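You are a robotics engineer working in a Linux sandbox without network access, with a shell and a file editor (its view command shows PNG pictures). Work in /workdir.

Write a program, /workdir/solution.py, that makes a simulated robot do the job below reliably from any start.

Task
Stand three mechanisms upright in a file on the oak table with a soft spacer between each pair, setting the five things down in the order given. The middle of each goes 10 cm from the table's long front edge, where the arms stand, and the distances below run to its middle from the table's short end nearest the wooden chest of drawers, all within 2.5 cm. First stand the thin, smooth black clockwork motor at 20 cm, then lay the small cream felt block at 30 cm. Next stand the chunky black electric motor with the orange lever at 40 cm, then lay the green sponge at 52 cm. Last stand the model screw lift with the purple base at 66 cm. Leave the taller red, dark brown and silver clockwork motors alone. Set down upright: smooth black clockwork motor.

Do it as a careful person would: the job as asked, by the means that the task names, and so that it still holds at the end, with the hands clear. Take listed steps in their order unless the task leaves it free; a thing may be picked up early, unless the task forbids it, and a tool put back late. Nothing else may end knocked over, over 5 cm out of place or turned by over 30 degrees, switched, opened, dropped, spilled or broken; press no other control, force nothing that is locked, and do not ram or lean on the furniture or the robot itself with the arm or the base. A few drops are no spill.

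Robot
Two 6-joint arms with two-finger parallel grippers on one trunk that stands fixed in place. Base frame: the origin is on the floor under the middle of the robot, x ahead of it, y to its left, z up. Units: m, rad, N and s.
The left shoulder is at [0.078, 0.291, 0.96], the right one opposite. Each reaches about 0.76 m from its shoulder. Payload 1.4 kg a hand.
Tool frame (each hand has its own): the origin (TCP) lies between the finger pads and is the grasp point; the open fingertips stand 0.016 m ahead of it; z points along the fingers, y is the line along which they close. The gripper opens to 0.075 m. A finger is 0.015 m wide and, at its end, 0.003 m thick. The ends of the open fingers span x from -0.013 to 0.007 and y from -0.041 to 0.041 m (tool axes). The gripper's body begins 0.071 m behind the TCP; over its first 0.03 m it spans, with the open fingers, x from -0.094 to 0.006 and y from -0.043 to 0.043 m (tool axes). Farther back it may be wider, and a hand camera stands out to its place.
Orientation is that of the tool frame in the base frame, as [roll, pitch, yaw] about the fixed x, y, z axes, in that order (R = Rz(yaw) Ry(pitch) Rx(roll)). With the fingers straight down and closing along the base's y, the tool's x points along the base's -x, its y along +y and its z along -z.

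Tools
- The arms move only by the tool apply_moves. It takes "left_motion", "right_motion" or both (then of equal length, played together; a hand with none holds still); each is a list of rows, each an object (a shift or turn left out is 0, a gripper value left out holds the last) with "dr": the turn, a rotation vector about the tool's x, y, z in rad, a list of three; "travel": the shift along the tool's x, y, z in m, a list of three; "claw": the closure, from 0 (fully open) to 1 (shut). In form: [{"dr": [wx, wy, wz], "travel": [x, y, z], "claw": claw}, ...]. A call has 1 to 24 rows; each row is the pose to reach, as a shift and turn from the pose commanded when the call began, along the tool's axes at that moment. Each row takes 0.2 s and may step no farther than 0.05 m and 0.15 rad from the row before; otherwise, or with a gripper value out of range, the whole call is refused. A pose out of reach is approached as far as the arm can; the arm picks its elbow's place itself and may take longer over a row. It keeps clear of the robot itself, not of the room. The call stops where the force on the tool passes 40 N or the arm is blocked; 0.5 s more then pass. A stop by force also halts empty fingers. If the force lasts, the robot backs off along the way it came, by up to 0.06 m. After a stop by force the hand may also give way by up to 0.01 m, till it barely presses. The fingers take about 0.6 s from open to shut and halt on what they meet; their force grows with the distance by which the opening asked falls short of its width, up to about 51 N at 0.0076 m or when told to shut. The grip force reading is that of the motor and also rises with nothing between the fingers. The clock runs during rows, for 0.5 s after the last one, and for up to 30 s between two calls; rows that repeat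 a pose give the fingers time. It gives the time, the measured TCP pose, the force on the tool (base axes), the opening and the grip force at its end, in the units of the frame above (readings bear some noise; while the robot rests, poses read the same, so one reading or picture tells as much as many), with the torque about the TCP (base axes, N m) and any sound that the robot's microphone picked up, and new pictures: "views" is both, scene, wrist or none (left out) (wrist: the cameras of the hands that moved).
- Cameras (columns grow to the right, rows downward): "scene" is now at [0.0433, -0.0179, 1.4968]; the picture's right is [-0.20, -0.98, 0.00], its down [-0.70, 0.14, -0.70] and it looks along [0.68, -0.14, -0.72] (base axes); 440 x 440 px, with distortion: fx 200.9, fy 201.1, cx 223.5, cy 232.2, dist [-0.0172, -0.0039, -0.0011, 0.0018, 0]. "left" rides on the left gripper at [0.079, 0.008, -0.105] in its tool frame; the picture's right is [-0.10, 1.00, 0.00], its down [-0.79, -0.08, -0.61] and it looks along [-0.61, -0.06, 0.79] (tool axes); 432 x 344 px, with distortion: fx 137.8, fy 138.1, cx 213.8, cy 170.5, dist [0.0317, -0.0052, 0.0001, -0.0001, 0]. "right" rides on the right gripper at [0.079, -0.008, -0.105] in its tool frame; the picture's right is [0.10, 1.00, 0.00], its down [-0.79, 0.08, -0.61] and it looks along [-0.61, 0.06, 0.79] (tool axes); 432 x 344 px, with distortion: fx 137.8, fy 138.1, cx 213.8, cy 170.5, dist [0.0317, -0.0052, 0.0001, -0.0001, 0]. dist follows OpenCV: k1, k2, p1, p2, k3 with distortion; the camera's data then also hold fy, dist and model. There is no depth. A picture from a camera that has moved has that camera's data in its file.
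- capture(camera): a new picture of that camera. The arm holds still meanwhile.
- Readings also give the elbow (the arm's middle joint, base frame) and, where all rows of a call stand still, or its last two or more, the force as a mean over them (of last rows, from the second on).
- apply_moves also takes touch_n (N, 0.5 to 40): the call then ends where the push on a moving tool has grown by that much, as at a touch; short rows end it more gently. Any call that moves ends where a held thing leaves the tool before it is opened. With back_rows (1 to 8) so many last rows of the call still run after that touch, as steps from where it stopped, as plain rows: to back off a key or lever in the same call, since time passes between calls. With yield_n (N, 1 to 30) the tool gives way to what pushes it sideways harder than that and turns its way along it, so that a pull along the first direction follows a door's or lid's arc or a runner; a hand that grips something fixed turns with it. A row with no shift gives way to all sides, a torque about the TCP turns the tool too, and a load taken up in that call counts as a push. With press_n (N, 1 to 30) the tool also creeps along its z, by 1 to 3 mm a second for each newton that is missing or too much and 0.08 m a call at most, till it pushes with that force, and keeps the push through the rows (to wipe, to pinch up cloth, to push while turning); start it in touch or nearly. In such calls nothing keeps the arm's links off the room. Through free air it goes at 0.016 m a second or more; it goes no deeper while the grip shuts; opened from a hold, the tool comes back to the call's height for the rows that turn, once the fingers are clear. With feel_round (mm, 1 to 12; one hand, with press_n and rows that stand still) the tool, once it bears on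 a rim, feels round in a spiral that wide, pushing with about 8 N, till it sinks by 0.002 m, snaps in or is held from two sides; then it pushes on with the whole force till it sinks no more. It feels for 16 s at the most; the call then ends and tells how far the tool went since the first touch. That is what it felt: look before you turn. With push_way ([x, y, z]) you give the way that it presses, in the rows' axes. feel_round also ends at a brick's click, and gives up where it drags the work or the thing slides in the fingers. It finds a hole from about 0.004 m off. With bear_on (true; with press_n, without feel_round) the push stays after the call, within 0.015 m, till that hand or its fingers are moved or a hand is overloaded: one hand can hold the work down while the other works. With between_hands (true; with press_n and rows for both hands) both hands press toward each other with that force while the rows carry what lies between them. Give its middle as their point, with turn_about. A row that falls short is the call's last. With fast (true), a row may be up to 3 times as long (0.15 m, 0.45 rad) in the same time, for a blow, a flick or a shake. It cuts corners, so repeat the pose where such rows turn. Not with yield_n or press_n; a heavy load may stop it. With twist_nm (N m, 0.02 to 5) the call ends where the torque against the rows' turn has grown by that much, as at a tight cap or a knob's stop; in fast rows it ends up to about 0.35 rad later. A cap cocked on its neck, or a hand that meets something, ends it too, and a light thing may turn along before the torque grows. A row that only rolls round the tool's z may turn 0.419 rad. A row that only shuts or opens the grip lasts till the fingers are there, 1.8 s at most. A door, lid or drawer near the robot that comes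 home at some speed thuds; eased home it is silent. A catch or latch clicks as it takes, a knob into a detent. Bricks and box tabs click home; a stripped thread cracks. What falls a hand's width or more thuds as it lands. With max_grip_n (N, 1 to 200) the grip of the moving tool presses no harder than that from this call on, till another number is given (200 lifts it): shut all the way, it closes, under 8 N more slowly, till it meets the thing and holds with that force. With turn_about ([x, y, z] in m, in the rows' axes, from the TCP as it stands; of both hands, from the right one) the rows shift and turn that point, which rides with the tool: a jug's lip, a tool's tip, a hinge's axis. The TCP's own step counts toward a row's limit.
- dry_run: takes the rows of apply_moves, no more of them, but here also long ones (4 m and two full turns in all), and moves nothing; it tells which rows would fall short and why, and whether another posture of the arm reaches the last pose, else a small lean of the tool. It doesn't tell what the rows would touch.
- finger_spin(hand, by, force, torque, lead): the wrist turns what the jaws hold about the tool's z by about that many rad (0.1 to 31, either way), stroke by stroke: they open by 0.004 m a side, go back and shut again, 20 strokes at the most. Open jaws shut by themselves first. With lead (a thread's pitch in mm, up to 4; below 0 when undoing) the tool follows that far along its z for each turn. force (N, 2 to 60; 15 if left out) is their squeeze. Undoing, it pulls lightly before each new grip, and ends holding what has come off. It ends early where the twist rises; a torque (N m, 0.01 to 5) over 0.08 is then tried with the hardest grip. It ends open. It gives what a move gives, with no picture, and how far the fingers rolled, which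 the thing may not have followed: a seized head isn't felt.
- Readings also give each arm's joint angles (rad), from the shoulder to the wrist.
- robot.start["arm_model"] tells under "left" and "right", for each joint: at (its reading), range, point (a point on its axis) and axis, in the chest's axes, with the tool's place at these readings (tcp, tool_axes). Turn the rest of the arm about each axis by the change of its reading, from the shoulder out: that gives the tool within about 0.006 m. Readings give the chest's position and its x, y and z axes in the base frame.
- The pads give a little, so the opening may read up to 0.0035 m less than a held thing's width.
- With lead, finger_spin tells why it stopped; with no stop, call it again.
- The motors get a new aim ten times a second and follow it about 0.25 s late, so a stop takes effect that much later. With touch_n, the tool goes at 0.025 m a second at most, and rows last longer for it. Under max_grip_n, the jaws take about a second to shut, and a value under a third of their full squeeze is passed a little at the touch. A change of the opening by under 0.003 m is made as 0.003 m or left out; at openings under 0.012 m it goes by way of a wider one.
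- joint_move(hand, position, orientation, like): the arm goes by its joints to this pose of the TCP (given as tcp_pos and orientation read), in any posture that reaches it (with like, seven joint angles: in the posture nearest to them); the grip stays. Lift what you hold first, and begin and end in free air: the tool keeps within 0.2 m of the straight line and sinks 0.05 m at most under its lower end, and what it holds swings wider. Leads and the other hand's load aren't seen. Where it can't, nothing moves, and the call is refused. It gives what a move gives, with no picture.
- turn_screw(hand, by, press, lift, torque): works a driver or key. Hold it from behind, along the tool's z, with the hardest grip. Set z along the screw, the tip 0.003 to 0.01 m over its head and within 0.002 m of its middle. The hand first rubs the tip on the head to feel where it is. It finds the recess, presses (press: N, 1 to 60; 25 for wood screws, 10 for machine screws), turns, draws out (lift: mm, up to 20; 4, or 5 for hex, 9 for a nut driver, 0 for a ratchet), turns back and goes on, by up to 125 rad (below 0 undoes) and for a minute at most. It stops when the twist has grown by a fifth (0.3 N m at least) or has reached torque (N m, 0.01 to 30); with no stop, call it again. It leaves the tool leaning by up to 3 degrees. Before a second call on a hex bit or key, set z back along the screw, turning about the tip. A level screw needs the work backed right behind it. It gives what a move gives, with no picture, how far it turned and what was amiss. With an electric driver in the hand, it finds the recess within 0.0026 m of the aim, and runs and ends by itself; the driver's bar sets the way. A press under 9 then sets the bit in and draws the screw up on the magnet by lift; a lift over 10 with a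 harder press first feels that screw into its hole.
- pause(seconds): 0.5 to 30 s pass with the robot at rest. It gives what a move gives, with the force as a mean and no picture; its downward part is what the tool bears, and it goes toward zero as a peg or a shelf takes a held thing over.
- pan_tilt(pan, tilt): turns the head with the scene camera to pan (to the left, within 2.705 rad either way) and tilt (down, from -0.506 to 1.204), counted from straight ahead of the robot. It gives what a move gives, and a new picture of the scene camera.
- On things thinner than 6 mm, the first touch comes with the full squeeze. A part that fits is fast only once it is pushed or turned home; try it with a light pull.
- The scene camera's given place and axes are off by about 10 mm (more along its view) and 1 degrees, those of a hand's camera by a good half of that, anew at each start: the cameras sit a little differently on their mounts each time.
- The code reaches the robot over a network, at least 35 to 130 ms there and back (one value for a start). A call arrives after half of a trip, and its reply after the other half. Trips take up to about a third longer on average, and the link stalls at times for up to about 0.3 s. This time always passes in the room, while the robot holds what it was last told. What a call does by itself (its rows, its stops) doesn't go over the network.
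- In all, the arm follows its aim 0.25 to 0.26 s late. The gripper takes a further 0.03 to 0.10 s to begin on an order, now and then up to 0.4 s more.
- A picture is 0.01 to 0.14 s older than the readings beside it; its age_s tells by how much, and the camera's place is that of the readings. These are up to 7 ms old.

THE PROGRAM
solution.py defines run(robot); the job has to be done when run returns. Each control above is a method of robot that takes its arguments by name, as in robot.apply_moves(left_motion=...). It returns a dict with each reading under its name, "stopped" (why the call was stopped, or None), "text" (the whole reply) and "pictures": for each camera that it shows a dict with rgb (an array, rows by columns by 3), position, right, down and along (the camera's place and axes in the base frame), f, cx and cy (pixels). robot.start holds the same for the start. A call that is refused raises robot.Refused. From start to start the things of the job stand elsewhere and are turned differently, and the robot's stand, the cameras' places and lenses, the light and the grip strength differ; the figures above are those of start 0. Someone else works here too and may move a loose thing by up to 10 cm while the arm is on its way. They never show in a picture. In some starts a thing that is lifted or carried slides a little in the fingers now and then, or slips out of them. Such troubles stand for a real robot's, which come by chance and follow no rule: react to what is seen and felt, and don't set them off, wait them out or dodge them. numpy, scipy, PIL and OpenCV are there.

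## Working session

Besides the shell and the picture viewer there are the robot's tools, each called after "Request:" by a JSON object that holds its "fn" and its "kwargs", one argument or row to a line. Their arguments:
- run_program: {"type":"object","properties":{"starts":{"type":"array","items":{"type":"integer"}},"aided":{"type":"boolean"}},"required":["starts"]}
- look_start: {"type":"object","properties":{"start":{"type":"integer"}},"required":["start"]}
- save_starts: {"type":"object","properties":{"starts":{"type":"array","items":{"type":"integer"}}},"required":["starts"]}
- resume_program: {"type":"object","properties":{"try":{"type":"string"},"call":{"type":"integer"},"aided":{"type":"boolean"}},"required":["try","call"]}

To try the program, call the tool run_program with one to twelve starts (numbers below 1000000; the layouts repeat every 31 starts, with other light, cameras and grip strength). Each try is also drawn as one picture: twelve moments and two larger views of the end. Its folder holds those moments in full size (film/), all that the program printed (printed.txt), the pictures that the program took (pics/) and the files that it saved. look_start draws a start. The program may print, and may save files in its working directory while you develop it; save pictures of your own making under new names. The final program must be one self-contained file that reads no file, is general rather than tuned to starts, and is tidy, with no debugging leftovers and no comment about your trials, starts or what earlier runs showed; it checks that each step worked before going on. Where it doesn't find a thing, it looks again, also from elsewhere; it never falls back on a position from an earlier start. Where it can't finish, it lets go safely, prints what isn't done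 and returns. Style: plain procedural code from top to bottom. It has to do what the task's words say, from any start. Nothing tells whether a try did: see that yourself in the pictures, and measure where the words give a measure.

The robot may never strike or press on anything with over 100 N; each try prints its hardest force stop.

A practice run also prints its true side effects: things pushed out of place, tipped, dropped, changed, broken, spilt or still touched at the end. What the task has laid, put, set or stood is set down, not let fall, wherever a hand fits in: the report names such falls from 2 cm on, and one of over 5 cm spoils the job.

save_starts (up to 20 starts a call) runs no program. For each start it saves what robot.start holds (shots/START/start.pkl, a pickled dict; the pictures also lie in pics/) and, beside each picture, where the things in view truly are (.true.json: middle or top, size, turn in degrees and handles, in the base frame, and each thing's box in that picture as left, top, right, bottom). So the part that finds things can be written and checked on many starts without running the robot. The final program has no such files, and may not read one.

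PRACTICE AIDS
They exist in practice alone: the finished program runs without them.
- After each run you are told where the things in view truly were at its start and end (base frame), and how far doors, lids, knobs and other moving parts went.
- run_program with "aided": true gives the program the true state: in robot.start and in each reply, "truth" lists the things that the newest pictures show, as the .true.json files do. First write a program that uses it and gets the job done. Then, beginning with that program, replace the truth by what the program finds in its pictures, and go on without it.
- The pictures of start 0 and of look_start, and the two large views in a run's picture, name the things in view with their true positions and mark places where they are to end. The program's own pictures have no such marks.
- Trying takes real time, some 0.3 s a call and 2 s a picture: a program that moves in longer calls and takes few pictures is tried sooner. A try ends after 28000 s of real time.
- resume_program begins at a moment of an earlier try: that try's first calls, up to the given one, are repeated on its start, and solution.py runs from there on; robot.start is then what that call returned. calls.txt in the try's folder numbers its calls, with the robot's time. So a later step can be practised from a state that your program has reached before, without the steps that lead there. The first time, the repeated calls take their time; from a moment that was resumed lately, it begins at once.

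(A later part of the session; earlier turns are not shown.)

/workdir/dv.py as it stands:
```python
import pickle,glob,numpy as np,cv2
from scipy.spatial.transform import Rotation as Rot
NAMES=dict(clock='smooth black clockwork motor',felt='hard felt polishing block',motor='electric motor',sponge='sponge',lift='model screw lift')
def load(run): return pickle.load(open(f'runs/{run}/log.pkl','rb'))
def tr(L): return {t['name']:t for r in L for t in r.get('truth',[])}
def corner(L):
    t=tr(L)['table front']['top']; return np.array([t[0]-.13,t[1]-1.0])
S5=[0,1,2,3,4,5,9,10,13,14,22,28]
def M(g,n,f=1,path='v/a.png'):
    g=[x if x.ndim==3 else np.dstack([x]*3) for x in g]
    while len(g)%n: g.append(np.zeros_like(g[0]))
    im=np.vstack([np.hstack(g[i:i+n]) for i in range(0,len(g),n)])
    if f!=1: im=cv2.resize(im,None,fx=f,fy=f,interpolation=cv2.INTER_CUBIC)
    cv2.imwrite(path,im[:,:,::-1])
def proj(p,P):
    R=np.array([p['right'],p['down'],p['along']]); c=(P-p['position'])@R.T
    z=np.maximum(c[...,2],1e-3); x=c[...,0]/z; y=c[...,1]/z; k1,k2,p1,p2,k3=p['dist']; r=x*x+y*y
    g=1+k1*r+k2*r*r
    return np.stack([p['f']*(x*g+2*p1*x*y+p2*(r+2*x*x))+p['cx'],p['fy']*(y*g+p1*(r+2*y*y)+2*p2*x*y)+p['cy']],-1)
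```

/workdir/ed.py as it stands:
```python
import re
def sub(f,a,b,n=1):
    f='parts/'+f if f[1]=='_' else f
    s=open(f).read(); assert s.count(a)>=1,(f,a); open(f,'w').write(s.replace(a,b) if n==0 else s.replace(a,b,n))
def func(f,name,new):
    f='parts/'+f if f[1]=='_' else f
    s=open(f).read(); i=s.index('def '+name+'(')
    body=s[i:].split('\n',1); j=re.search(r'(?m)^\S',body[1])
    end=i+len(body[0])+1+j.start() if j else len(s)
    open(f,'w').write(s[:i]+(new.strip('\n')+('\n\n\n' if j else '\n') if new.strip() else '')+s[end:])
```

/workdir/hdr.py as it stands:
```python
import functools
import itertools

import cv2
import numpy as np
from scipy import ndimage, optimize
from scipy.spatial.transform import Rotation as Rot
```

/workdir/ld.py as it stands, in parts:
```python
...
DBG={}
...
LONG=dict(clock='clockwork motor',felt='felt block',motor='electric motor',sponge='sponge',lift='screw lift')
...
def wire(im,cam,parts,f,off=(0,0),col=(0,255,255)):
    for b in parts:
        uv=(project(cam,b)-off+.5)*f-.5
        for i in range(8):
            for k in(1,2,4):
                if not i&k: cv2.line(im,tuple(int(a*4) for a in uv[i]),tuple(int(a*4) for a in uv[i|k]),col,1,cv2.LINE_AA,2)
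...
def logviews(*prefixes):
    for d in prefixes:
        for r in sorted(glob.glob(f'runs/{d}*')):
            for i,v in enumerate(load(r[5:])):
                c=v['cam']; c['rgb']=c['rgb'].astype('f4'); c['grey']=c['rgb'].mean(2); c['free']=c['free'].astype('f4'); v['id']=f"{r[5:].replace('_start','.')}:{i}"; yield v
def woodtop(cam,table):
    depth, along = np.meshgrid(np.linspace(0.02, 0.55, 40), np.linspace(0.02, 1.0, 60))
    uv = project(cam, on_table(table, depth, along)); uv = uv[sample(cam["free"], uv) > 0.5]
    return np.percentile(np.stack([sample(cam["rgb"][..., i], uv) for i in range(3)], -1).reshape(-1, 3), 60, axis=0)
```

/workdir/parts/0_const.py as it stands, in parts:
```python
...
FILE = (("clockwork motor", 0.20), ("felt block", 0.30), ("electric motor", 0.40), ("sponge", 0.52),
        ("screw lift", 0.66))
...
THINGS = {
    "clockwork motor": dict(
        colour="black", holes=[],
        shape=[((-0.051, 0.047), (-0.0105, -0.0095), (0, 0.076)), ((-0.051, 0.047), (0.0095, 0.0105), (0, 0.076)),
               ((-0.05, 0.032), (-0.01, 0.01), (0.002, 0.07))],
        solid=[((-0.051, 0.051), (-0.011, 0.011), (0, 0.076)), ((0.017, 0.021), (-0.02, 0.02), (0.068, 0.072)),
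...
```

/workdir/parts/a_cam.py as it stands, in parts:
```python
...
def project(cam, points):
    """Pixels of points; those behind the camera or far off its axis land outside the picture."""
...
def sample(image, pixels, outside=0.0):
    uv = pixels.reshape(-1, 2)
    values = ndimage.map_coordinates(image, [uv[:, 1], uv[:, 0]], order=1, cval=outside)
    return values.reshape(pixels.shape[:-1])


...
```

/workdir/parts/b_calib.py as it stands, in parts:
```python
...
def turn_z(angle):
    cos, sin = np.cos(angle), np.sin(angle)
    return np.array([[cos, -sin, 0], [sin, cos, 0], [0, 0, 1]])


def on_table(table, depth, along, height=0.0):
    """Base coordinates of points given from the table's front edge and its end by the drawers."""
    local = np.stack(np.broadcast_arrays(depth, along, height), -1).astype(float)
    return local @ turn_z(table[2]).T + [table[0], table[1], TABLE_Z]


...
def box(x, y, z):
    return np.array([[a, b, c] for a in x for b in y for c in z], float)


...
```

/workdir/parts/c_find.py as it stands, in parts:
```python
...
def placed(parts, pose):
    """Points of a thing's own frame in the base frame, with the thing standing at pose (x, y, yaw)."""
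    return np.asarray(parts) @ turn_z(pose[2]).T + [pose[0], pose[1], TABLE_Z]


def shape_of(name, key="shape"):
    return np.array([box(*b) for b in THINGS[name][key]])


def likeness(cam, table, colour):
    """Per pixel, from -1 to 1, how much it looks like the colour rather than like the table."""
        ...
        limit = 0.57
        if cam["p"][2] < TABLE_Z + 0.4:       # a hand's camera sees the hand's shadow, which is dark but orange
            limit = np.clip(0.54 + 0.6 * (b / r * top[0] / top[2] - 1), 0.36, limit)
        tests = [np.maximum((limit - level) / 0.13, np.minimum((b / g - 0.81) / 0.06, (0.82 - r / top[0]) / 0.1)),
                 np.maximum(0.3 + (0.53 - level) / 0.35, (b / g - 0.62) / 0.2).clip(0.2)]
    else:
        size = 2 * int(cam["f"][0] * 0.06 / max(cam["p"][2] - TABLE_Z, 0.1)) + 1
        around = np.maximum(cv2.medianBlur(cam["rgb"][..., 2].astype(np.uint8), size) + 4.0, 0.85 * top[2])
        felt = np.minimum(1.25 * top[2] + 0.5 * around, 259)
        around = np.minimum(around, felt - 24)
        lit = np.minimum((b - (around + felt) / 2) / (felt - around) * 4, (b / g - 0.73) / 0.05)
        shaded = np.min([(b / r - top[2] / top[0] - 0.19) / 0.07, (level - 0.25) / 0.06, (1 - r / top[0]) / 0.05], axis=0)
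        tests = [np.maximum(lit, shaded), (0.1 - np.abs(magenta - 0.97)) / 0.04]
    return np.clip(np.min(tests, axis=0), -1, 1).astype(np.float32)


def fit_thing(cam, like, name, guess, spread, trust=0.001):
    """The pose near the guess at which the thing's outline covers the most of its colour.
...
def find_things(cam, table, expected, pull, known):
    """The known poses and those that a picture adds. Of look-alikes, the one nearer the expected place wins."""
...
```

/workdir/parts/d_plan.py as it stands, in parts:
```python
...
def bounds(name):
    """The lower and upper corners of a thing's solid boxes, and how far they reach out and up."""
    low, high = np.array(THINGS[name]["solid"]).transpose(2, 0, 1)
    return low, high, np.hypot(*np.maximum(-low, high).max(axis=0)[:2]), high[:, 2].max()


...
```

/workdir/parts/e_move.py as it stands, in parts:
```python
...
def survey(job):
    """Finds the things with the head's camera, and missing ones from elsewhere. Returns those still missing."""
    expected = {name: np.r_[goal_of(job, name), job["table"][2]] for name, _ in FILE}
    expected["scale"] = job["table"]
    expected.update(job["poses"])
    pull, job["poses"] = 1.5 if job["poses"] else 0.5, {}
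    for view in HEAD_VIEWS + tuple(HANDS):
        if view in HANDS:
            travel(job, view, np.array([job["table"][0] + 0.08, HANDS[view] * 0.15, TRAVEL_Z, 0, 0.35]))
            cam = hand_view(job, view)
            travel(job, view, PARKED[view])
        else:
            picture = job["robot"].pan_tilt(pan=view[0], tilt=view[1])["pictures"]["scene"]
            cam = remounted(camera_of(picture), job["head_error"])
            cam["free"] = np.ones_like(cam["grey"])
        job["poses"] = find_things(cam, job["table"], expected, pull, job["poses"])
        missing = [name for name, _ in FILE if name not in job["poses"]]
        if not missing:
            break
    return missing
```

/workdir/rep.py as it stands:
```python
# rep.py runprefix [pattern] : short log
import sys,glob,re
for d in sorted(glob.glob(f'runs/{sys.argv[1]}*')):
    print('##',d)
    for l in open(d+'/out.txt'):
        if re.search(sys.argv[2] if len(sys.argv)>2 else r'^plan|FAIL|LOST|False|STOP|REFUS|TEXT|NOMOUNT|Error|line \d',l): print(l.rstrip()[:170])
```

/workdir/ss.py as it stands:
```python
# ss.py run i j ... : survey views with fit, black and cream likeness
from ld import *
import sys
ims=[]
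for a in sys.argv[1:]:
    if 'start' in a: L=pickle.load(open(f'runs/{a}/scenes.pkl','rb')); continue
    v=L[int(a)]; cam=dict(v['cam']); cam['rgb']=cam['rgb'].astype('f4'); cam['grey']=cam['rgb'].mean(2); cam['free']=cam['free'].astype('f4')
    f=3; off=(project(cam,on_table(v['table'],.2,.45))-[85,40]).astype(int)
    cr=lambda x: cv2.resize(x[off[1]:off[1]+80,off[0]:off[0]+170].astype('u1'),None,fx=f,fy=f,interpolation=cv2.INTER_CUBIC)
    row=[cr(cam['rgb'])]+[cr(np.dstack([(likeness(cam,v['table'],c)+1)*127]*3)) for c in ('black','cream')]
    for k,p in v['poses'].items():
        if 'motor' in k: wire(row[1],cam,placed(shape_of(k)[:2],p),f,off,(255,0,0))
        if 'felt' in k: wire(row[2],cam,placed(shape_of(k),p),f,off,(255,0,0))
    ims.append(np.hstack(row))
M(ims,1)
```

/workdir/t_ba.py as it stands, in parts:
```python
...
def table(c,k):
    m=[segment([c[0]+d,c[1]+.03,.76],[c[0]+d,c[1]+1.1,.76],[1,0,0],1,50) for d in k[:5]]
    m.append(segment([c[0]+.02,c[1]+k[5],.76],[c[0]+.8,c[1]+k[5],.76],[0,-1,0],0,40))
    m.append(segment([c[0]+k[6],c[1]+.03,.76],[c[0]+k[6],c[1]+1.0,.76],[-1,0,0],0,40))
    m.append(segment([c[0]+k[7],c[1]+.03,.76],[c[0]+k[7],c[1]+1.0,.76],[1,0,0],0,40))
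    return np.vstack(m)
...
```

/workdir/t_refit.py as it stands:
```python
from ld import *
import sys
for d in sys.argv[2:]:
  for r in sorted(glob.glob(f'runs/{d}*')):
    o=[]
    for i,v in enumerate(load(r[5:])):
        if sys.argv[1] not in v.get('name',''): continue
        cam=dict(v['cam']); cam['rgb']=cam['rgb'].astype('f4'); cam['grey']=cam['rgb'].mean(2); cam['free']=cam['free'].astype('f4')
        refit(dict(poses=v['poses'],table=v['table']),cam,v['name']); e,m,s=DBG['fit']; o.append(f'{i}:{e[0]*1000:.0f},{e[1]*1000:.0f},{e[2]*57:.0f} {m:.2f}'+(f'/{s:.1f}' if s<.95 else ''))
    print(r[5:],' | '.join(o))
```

View /workdir/v/a.png

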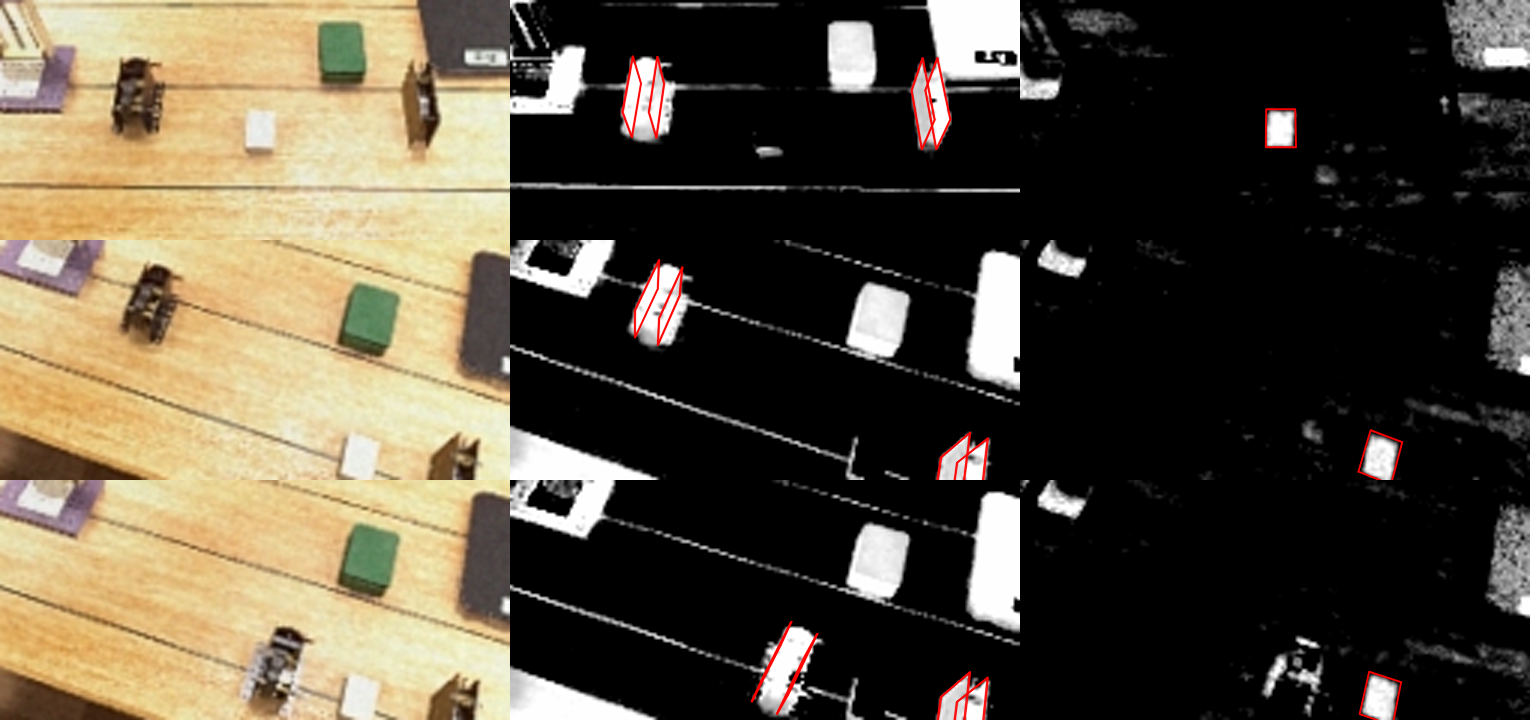

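```bash
cd /workdir && cat > t_surv.py <<'E'
# margins of first survey views in logged runs
from ld import *
import sys,multiprocessing as mp
def one(r):
    L=pickle.load(open(r+'/scenes.pkl','rb')); R0=L[0]['cam']['R']; out=[]
    F=[(i,v) for i,v in enumerate(L) if np.abs(v['cam']['R']-R0).max()<.02]
    for i,v in (F[0],F[len(F)//2],F[-1]):
        cam=dict(v['cam']); cam['rgb']=cam['rgb'].astype('f4'); cam['grey']=cam['rgb'].mean(2); cam['free']=cam['free'].astype('f4')
        P=find_things(cam,v['table'],v['expected'],v.get('pull',.5),{})
        out.append(f'{i:2d}:'+' '.join(f"{DBG[n]*100:3.0f}"+('!' if n not in P else '*' if n in v['poses'] and np.linalg.norm((P[n]-v['poses'][n])[:2])>.006 else ' ') for n,_ in FILE))
    return f"{r[5:].replace('_start','.'):7s}{len(L)-len(F):2d} "+' | '.join(out)+f' {woodtop(cam,v["table"]).astype(int)}'
rs=[r for d in sys.argv[1:] for r in sorted(glob.glob(f'runs/{d}*')) if os.path.exists(r+'/scenes.pkl')] if 'os' in globals() else [r for d in sys.argv[1:] for r in sorted(glob.glob(f'runs/{d}*'))]
with mp.Pool(2) as p:
    for o in p.map(one,rs): print(o)
E
python t_surv.py 014 015 016
```

```text
014.11  0  0: 65   79   70   88   74  |  3: 69   79   53   91   74  |  5: 69   78   53   91   80  [231 170 102]
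014.12 17  0: 68   23!  83   79   69  | 11: 67    0!  66   87   68  | 19: 69    0!  67   92   78  [220 201 154]
014.14  0  0: 56   79   75   95   67  |  3: 63   82   60   94   67  |  5: 64   81   60   96   78  [224 172 105]
014.5   0  0: 58   72   81   92   61  |  3: 55   64   67   95   61  |  5: 57   56   69   97   59  [242 194 125]
014.7   0  0: 83   74   75   91   60  |  4: 70   69   77   90   59  |  7: 71   54   71   96   66  [249 207 144]
014.8   0  0: 58   85   73   96   68  |  4: 63   81   73   97   67  |  7: 64   80   48   98   73  [248 201 131]
015.10  0  0: 72   65   83   78   63  |  3: 70   62   85   78   62  |  6: 73   60   78   91   67  [253 225 170]
015.13  3  0: 63   67   76   91   61  |  3: 62   35   50   91   61  |  5: 65   26!  53   97   67  [244 208 142]
015.15  0  0: 55   74   75   90   66  |  3: 63   64   61   90   66  |  6: 64   54   62   94   76  [249 199 131]
015.16 13  0: 62   88   68   92   66  | 22: 62   73   51   93   55  | 31: 63   70   56   93   70  [249 193 121]
015.17  0  0: 63   66   75   89   59  |  3: 69   60   75   87   59  |  6: 71   61   46   96   72  [254 252 197]
015.18  1  0: 40   67   65   92   67  |  3: 42   64   25!  91   69  |  6: 48   60   33   94   68  [253 233 164]
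015.19  0  0: 57   81   74   90   58  |  3: 49   53   74   90   58  |  6: 52   49   59   94   70  [251 214 146]
015.20  0  0: 49   74   64   90   51  |  3: 59   70   33   88   51  |  5: 61   66   36   96   65  [254 253 191]
015.21  0  0: 63   83   73   91   76  |  3: 68   72   59   90   76  |  5: 69   70   61   96   82  [238 182 116]
015.9   1  0: 65   69   77   94   59  |  3: 64   46   73   94   59  |  5: 67   21!  75   95   73  [241 210 147]
016.16  0  0: 59   83   68   91   64  |  4: 60   84   56   91   64  |  8: 62   72   59   94   70  [248 193 121]
016.22  0  0: 63   74   65   91   55  |  3: 64   62   50   89   54  |  5: 65   56   52   93   66  [248 196 121]
016.23  3  0: 52    0!  74   91   66  |  6: 53   75   62   93   65  |  8: 55   74   64   94   76  [253 235 170]
016.24  0  0: 38   63   60   86   61  |  3: 56   65   52   88   64  |  5: 57   59   51   93   70  [185 152  99]
016.25  0  0: 52   57   80   80   63  |  3: 59   50   45   92   62  |  5: 62   49   47   94   78  [239 215 158]
016.26  0  0: 42   73   63   87   61  |  3: 57   43   43   87   60  |  5: 60   29   47   95   70  [252 211 139]
016.27  0  0: 65   58   79   84   69  |  3: 70   63   45   85   69  |  5: 72   61   48   93   76  [235 224 176]
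016.28  0  0: 54   65   75   81   58  |  3: 58   49   53   81   56  |  5: 63   50   58   94   67  [253 248 192]
016.29  4  0: 63   48   79   87   56  |  3: 65   19!  78   88   56  |  9: 67   27!  46   97   68  [230 218 166]
016.30  0  0: 56   69   73   96   67  |  3: 57   71   63   94   66  |  5: 59   70   66   97   71  [248 230 169]
```

```bash
cd /workdir && cat > ss2.py <<'E'
# ss2.py colour name run:i ... : zoomed crops around the thing's final pose
from ld import *
import sys
ims=[]; name=LONG[sys.argv[1]]
for a in sys.argv[2:]:
    r,i=a.split(':'); L=pickle.load(open(f"runs/{r.replace('.','_start')}/scenes.pkl",'rb')); i=int(i); v=L[i]
    pose=next(w['poses'][name] for w in L[i:] if name in w['poses'])
    cam=dict(v['cam']); cam['rgb']=cam['rgb'].astype('f4'); cam['grey']=cam['rgb'].mean(2); cam['free']=cam['free'].astype('f4')
    f=4; off=(project(cam,placed([0,0,.02],pose))-[25,22]).astype(int)
    cr=lambda x: cv2.resize(x[off[1]:off[1]+44,off[0]:off[0]+50].astype('u1'),None,fx=f,fy=f,interpolation=cv2.INTER_NEAREST)
    like=likeness(cam,v['table'],THINGS[name]['colour']); a1=cr(cam['rgb']); b=cr(np.dstack([(like+1)*127]*3))
    p,m,s=fit_thing(cam,like,name,pose,np.array([.004,.004,.1])); wire(b,cam,placed(shape_of(name)[:2],p),f,off,(255,0,0)); cv2.putText(a1,f'{a} {m:.2f}',(2,12),0,.45,(0,0,255))
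    u=project(cam,placed([0,0,.022],pose)).round().astype(int); ring=np.median(cam['rgb'][u[1]-12:u[1]+13,u[0]-12:u[0]+13].reshape(-1,3),0)
    print(a,cam['rgb'][u[1]-1:u[1]+2,u[0]-1:u[0]+2].mean((0,1)).round(),ring,woodtop(cam,v['table']).round())
    ims.append(np.vstack([a1,b]))
M(ims,6)
E
python ss2.py felt 014.12:0 014.12:11 014.12:19 015.13:5 015.9:5 016.23:0 016.26:5 016.29:3 014.11:0 015.17:6 016.28:3 016.24:0; python rep.py 014_start12 '^survey'
```

```text
014.12:0 [223. 217. 218.] [219. 187. 137.] [221. 200. 152.]
014.12:11 [224. 220. 218.] [222. 202. 166.] [221. 199. 151.]
014.12:19 [223. 218. 218.] [222. 202. 167.] [221. 202. 154.]
015.13:5 [248. 243. 218.] [243. 212. 160.] [245. 209. 142.]
015.9:5 [242. 237. 215.] [236. 201. 150.] [242. 210. 147.]
016.23:0 [254. 254. 252.] [244. 202. 152.] [254. 234. 169.]
016.26:5 [255. 247. 215.] [251. 210. 152.] [253. 211. 140.]
016.29:3 [236. 236. 231.] [233. 219. 177.] [231. 215. 161.]
014.11:0 [235. 211. 173.] [195. 144.  89.] [231. 171. 101.]
015.17:6 [254. 254. 254.] [255. 254. 212.] [255. 253. 197.]
016.28:3 [255. 254. 254.] [255. 251. 210.] [254. 244. 183.]
016.24:0 [189. 181. 163.] [179. 147. 103.] [185. 151.  99.]
## runs/014_start12
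survey c19 t34 screw[219 651]0/0.72 scale[391 114]0/0.77 spong[287 298]1/0.85 clock[173 276]1/0.87 elect[219 503]-0/0.80 felt [248 426]-17/0.91
survey c53 t82 screw[218 651]0/0.71 scale[391 114]-0/0.87 spong[286 299]1/0.84 clock[96 200]0/0.63 elect[220 503]1/0.82 felt [247 425]-19/0.32
survey c97 t161 screw[219 651]1/0.74 scale[390 114]0/0.83 spong[290 298]1/0.85 clock[96 199]0/0.89 elect[219 503]-0/0.79 felt [104 298]-84/0.89
survey c135 t226 screw[218 651]1/0.73 scale[391 114]-0/0.83 spong[287 298]-0/0.84 clock[97 200]0/0.89 elect[98 405]-6/0.78 felt [103 297]-84/0.90
survey c179 t307 screw[219 651]0/0.73 scale[390 114]0/0.84 spong[110 518]1/0.99 clock[95 200]1/0.90 elect[98 405]-7/0.80 felt [104 299]-84/0.89
survey c216 t371 screw[101 660]1/0.78 scale[389 114]-0/0.85 spong[105 518]2/0.98 clock[96 199]0/0.90 elect[97 405]-6/0.79 felt [104 299]-85/0.90
```

View /workdir/v/a.png

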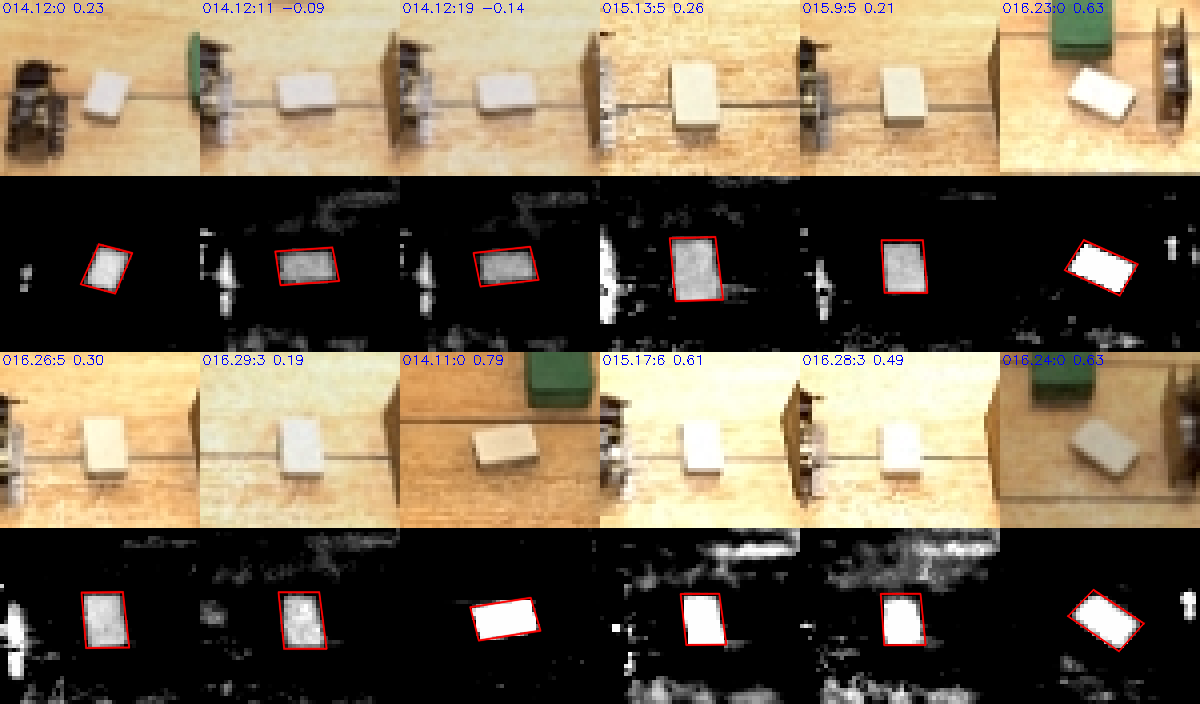

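```bash
cd /workdir && python - <<'E'
from ed import *
sub('c_find.py','felt = np.minimum(1.25 * top[2] + 0.5 * around, 259)','felt = np.minimum(1.25 * top[2] + 0.35 * around, top[0] + 8)')
E
cat > t_c.py <<'E'
from ld import *
import sys
r,i=sys.argv[2].split(':'); name=LONG[sys.argv[1]]; v=pickle.load(open(f"runs/{r.replace('.','_start')}/scenes.pkl",'rb'))[int(i)]
cam=dict(v['cam']); cam['rgb']=cam['rgb'].astype('f4'); cam['grey']=cam['rgb'].mean(2); cam['free']=cam['free'].astype('f4')
_c=candidates
def candidates(cam,like,n,*a):
    o=_c(cam,like,n,*a)
    if n==name:
        for m,k,p in o: print(f'{m:.2f} {k:.2f}',((p-v['table'])*[1000,1000,57]).round())
        cv2.imwrite('v/a.png',cv2.resize(((like+1)*127).astype('u1')[80:260,100:380],None,fx=3,fy=3))
    return o
find_things(cam,v['table'],v['expected'],v['pull'],{})
E
python t_c.py felt 016.23:0; python t_surv.py 014 015 016 | cut -c1-110; python t_refit.py felt 013 014 015 016
```

```text
014.11  0  0: 65   80   70   88   74  |  3: 69   83   53   91   74  |  5: 69   83   53   91   80  [231 170 102
014.12 17  0: 68   62   83   79   69  | 11: 67   50   66   87   68  | 19: 69   46   67   92   78  [220 201 154
014.14  0  0: 56   80   75   95   67  |  3: 63   84   60   94   67  |  5: 64   83   60   96   78  [224 172 105
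014.5   0  0: 58   74   81   92   61  |  3: 55   72   67   95   61  |  5: 57   71   69   97   59  [242 194 125
014.7   0  0: 83   81   75   91   60  |  4: 70   76   77   90   59  |  7: 71   71   71   96   66  [249 207 144
014.8   0  0: 58   86   73   96   68  |  4: 63   83   73   97   67  |  7: 64   80   48   98   73  [248 201 131
015.10  0  0: 72   64   83   78   63  |  3: 70   63   85   78   62  |  6: 73   58   78   91   67  [253 225 170
015.13  3  0: 63   77   76   91   61  |  3: 62   71   50   91   61  |  5: 65   66   53   97   67  [244 208 142
015.15  0  0: 55   78   75   90   66  |  3: 63   75   61   90   66  |  6: 64   73   62   94   76  [249 199 131
015.16 13  0: 62   91   68   92   66  | 22: 62   78   51   93   55  | 31: 63   75   56   93   70  [249 193 121
015.17  0  0: 63   63   75   89   59  |  3: 69   56   75   87   59  |  6: 71   58   46   96   72  [254 252 197
015.18  1  0: 40   68   65   92   67  |  3: 42   62   25!  91   69  |  6: 48   58   33   94   68  [253 233 164
015.19  0  0: 57   85   74   90   58  |  3: 49   69   74   90   58  |  6: 52   66   59   94   70  [251 214 146
015.20  0  0: 49   69   64   90   51  |  3: 59   66   33   88   51  |  5: 61   60   36   96   65  [254 253 191
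015.21  0  0: 63   86   73   91   76  |  3: 68   76   59   90   76  |  5: 69   74   61   96   82  [238 182 116
015.9   1  0: 65   76   77   94   59  |  3: 64   67   73   94   59  |  5: 67   59   75   95   73  [241 210 147
016.16  0  0: 59   84   68   91   64  |  4: 60   84   56   91   64  |  8: 62   74   59   94   70  [248 193 121
016.22  0  0: 63   77   65   91   55  |  3: 64   70   50   89   54  |  5: 65   65   52   93   66  [248 196 121
016.23  3  0: 52    0!  74   91   66  |  6: 53   74   62   93   65  |  8: 55   72   64   94   76  [253 235 170
016.24  0  0: 38   74   60   86   61  |  3: 56   78   52   88   64  |  5: 57   75   51   93   70  [185 152  99
016.25  0  0: 52   63   80   80   63  |  3: 59   64   45   92   62  |  5: 62   61   47   94   78  [239 215 158
016.26  0  0: 42   78   63   87   61  |  3: 57   65   43   87   60  |  5: 60   61   47   95   70  [252 211 139
016.27  0  0: 65   67   79   84   69  |  3: 70   73   45   85   69  |  5: 72   71   48   93   76  [235 224 176
016.28  0  0: 54   64   75   81   58  |  3: 58   46   53   81   56  |  5: 63   46   58   94   67  [253 248 192
016.29  4  0: 63   67   79   87   56  |  3: 65   52   78   88   56  |  9: 67   59   46   97   68  [230 218 166
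016.30  0  0: 56   70   73   96   67  |  3: 57   72   63   94   66  |  5: 59   71   66   97   71  [248 230 169
013_start0 4:1,0,-1 0.81 | 5:0,1,0 0.79
013_start1 4:0,-1,1 0.81 | 5:0,0,-0 0.78
013_start2 4:-3,1,-2 0.83 | 5:-1,2,-0 0.77
013_start3 4:-1,-2,-0 0.86 | 5:-1,0,1 0.84
013_start5 4:2,5,0 0.82 | 5:-2,1,-3 0.73
013_start6 4:1,4,-1 0.86 | 5:-1,1,-2 0.76/0.8
014_start11 4:-1,-1,-0 0.87 | 5:-1,0,1 0.86
014_start12 5:0,-5,-0 0.85 | 6:-2,-1,0 0.76
014_start14 4:-0,1,-0 0.78 | 5:-0,-0,0 0.75
014_start5 4:2,4,-0 0.77 | 5:1,1,-1 0.61/0.6
014_start7 4:23,-4,0 -0.00 | 5:1,1,-0 0.84 | 6:0,1,-0 0.82
014_start8 4:34,27,1 0.10 | 5:1,1,-1 0.90 | 6:-1,1,-2 0.68 | 7:0,0,1 0.86 | 8:-0,-0,0 0.82
015_start10 4:1,-3,1 0.87 | 5:-1,-0,0 0.82
015_start13 4:0,6,1 0.87 | 5:-1,0,1 0.78
015_start15 4:-0,1,0 0.86 | 5:0,-0,0 0.84
015_start16 20:-1,1,2 0.91 | 21:-1,1,1 0.87
015_start17 4:24,-2,0 -0.00 | 5:-1,2,-1 0.85 | 6:-1,1,-3 0.88
015_start18 4:-2,1,0 0.76 | 5:-1,1,0 0.72
015_start19 4:-32,35,0 0.69 | 5:1,-4,1 0.83 | 6:-1,-1,0 0.78
015_start20 4:-4,0,-2 0.75 | 5:-1,-1,-1 0.72
015_start21 4:-1,-3,1 0.86 | 5:-0,-3,-1 0.84
015_start9 4:-0,0,-0 0.85 | 5:-0,0,-0 0.82
016_start16 4:-1,0,1 0.90 | 5:-1,2,-1 0.84
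016_start22 4:-2,-5,0 0.84 | 5:-2,-4,0 0.82
016_start23 5:0,0,-1 0.90 | 6:-0,0,-1 0.90
016_start24 4:1,5,1 0.72 | 5:1,2,1 0.69
016_start25 4:-2,-4,1 0.79 | 5:-2,-1,-1 0.77
016_start26 4:-1,-3,-1 0.85 | 5:-0,-0,-1 0.86
016_start27 4:-1,-3,1 0.83 | 5:-1,-0,-1 0.78
016_start28 4:-1,-4,-1 0.81 | 5:-4,-3,-0 0.73
016_start29 6:-1,1,-3 0.94 | 7:-1,2,-0 0.91
016_start30 4:-0,-6,-0 0.51 | 5:-3,-4,1 0.77
```

```bash
cd /workdir && python t_c.py felt 016.23:0 2>&1 | tail; python - <<'E'
import pickle
L=pickle.load(open('/workdir/runs/016_start23/scenes.pkl','rb'))
for v in L[:5]: print({k[:5]:(1000*(p-v['table'])).round().tolist() for k,p in v['poses'].items()})
E
cp v/a.png v/b.png; python ss.py 016_start23 0
```

```text
{'screw': [305.0, 651.0, -2.0], 'scale': [392.0, 115.0, 6.0], 'spong': [275.0, 330.0, 1.0], 'clock': [191.0, 244.0, -14.0], 'elect': [179.0, 499.0, 9.0]}
{'screw': [305.0, 651.0, -2.0], 'scale': [392.0, 115.0, 6.0], 'spong': [275.0, 330.0, 1.0], 'clock': [191.0, 244.0, -14.0], 'elect': [179.0, 499.0, 9.0]}
{'screw': [305.0, 651.0, -2.0], 'scale': [392.0, 115.0, 6.0], 'spong': [275.0, 330.0, 1.0], 'clock': [191.0, 244.0, -14.0], 'elect': [179.0, 499.0, 9.0]}
{'screw': [305.0, 651.0, -2.0], 'scale': [392.0, 115.0, 6.0], 'spong': [275.0, 330.0, 1.0], 'clock': [191.0, 244.0, -14.0], 'elect': [179.0, 499.0, 9.0], 'felt ': [177.0, 310.0, 1050.0]}
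{'screw': [305.0, 651.0, -1.0], 'scale': [391.0, 115.0, 14.0], 'spong': [279.0, 330.0, -24.0], 'clock': [98.0, 197.0, 7.0], 'elect': [179.0, 499.0, 18.0], 'felt ': [177.0, 310.0, 1098.0]}
```

View /workdir/v/a.png

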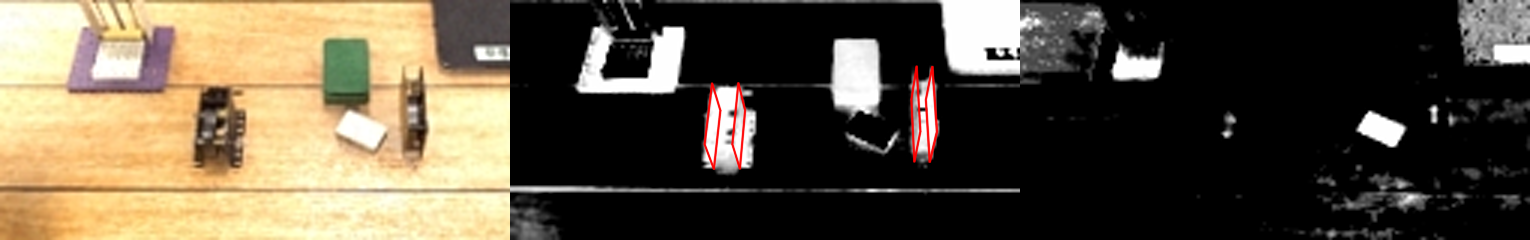

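```bash
cd /workdir && sed -i 's/^find_things(cam/import ld; ld.candidates=candidates\nfind_things(cam/' t_c.py && python t_c.py felt 016.23:0
```

```text
-0.34 0.00 [465. 878. -23.]
-0.36 0.00 [495. 904. -19.]
-0.36 0.00 [470. 925. -14.]
-0.38 0.00 [489. 946.  -9.]
-0.40 0.00 [608. 929. -21.]
-0.41 0.00 [567. 965.  -1.]
```

View /workdir/v/a.png

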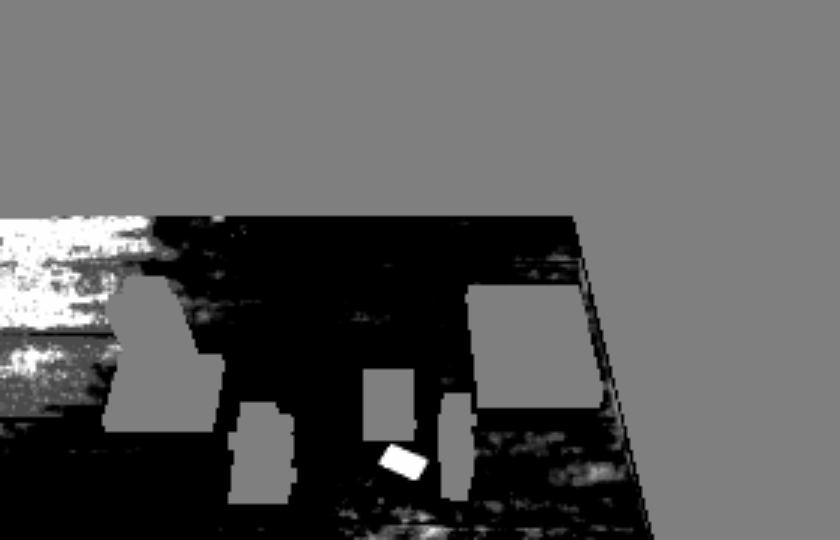

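```bash
cd /workdir && python - <<'E'
from ed import *
func('c_find.py','candidates','''def candidates(cam, like, name, table, expected, pull, count):
    """The best places for a thing on the part of the table within reach, as (merit, match, pose)."""
    depth, along = np.meshgrid(np.arange(0.03, 0.56, 0.008), np.arange(0.03, 1.0, 0.008))
    places = on_table(table, depth.ravel(), along.ravel())
    corners = shape_of(name).reshape(-1, 3)
    spans = zip(corners.min(axis=0), corners.max(axis=0), (5, 3, 2))
    inner = box(*(np.linspace(low, high, 2 * n + 1)[1::2] for low, high, n in spans))
    ring = np.array([turn_z(a) @ [1.3 * bounds(name)[2], 0, inner[:, 2].mean()] for a in np.arange(12) * np.pi / 6])
    yaws = table[2] + np.radians([0, 45, -45, 90])
    score = np.max([sample(like, project(cam, places[:, None] + inner @ turn_z(yaw).T)).mean(axis=1) for yaw in yaws], 0)
    score -= np.maximum(sample(like, project(cam, places[:, None] + ring)), 0).mean(axis=1)
    score -= 0.6 * pull * np.linalg.norm(places[:, :2] - expected[:2], axis=1)
    found = []
    for _ in range(count):
        place = places[score.argmax(), :2]
        score[np.linalg.norm(places[:, :2] - place, axis=1) < 0.055] = -np.inf
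        fits = [fit_thing(cam, like, name, np.r_[place, yaw], np.array([0.008, 0.008, 0.2])) for yaw in yaws]
        pose, match, shown = max(fits, key=lambda fit: fit[1])
        if name != "screw lift":       # its ends look alike from afar: it is taken to face the way it did
            pose[2] = (pose[2] - expected[2] + np.pi / 2) % np.pi - np.pi / 2 + expected[2]
        if name.endswith("motor"):
            pose, match, shown = fit_thing(cam, like, name, pose, np.array([0.008, 0.004, 0.05]))
        match *= min(1.0, shown / 0.7)
        found.append((match - pull * np.linalg.norm(pose[:2] - expected[:2]), match, pose))
    return sorted(found, key=lambda entry: -entry[0])
''')
E
python t_c.py felt 016.23:0; python ss2.py motor 015.18:3 015.18:6 015.20:3 015.20:5 016.26:3 016.25:3 015.17:6 016.29:9 014.8:7 016.27:3 014.11:3 015.10:6 >/dev/null
```

```text
0.58 0.62 [177. 310.  61.]
-0.31 0.00 [350. 867. -29.]
-0.33 0.00 [466. 855.  -2.]
-0.34 0.00 [466. 879. -19.]
-0.36 0.00 [469. 928.  -9.]
-0.38 0.00 [486. 945. -25.]
```

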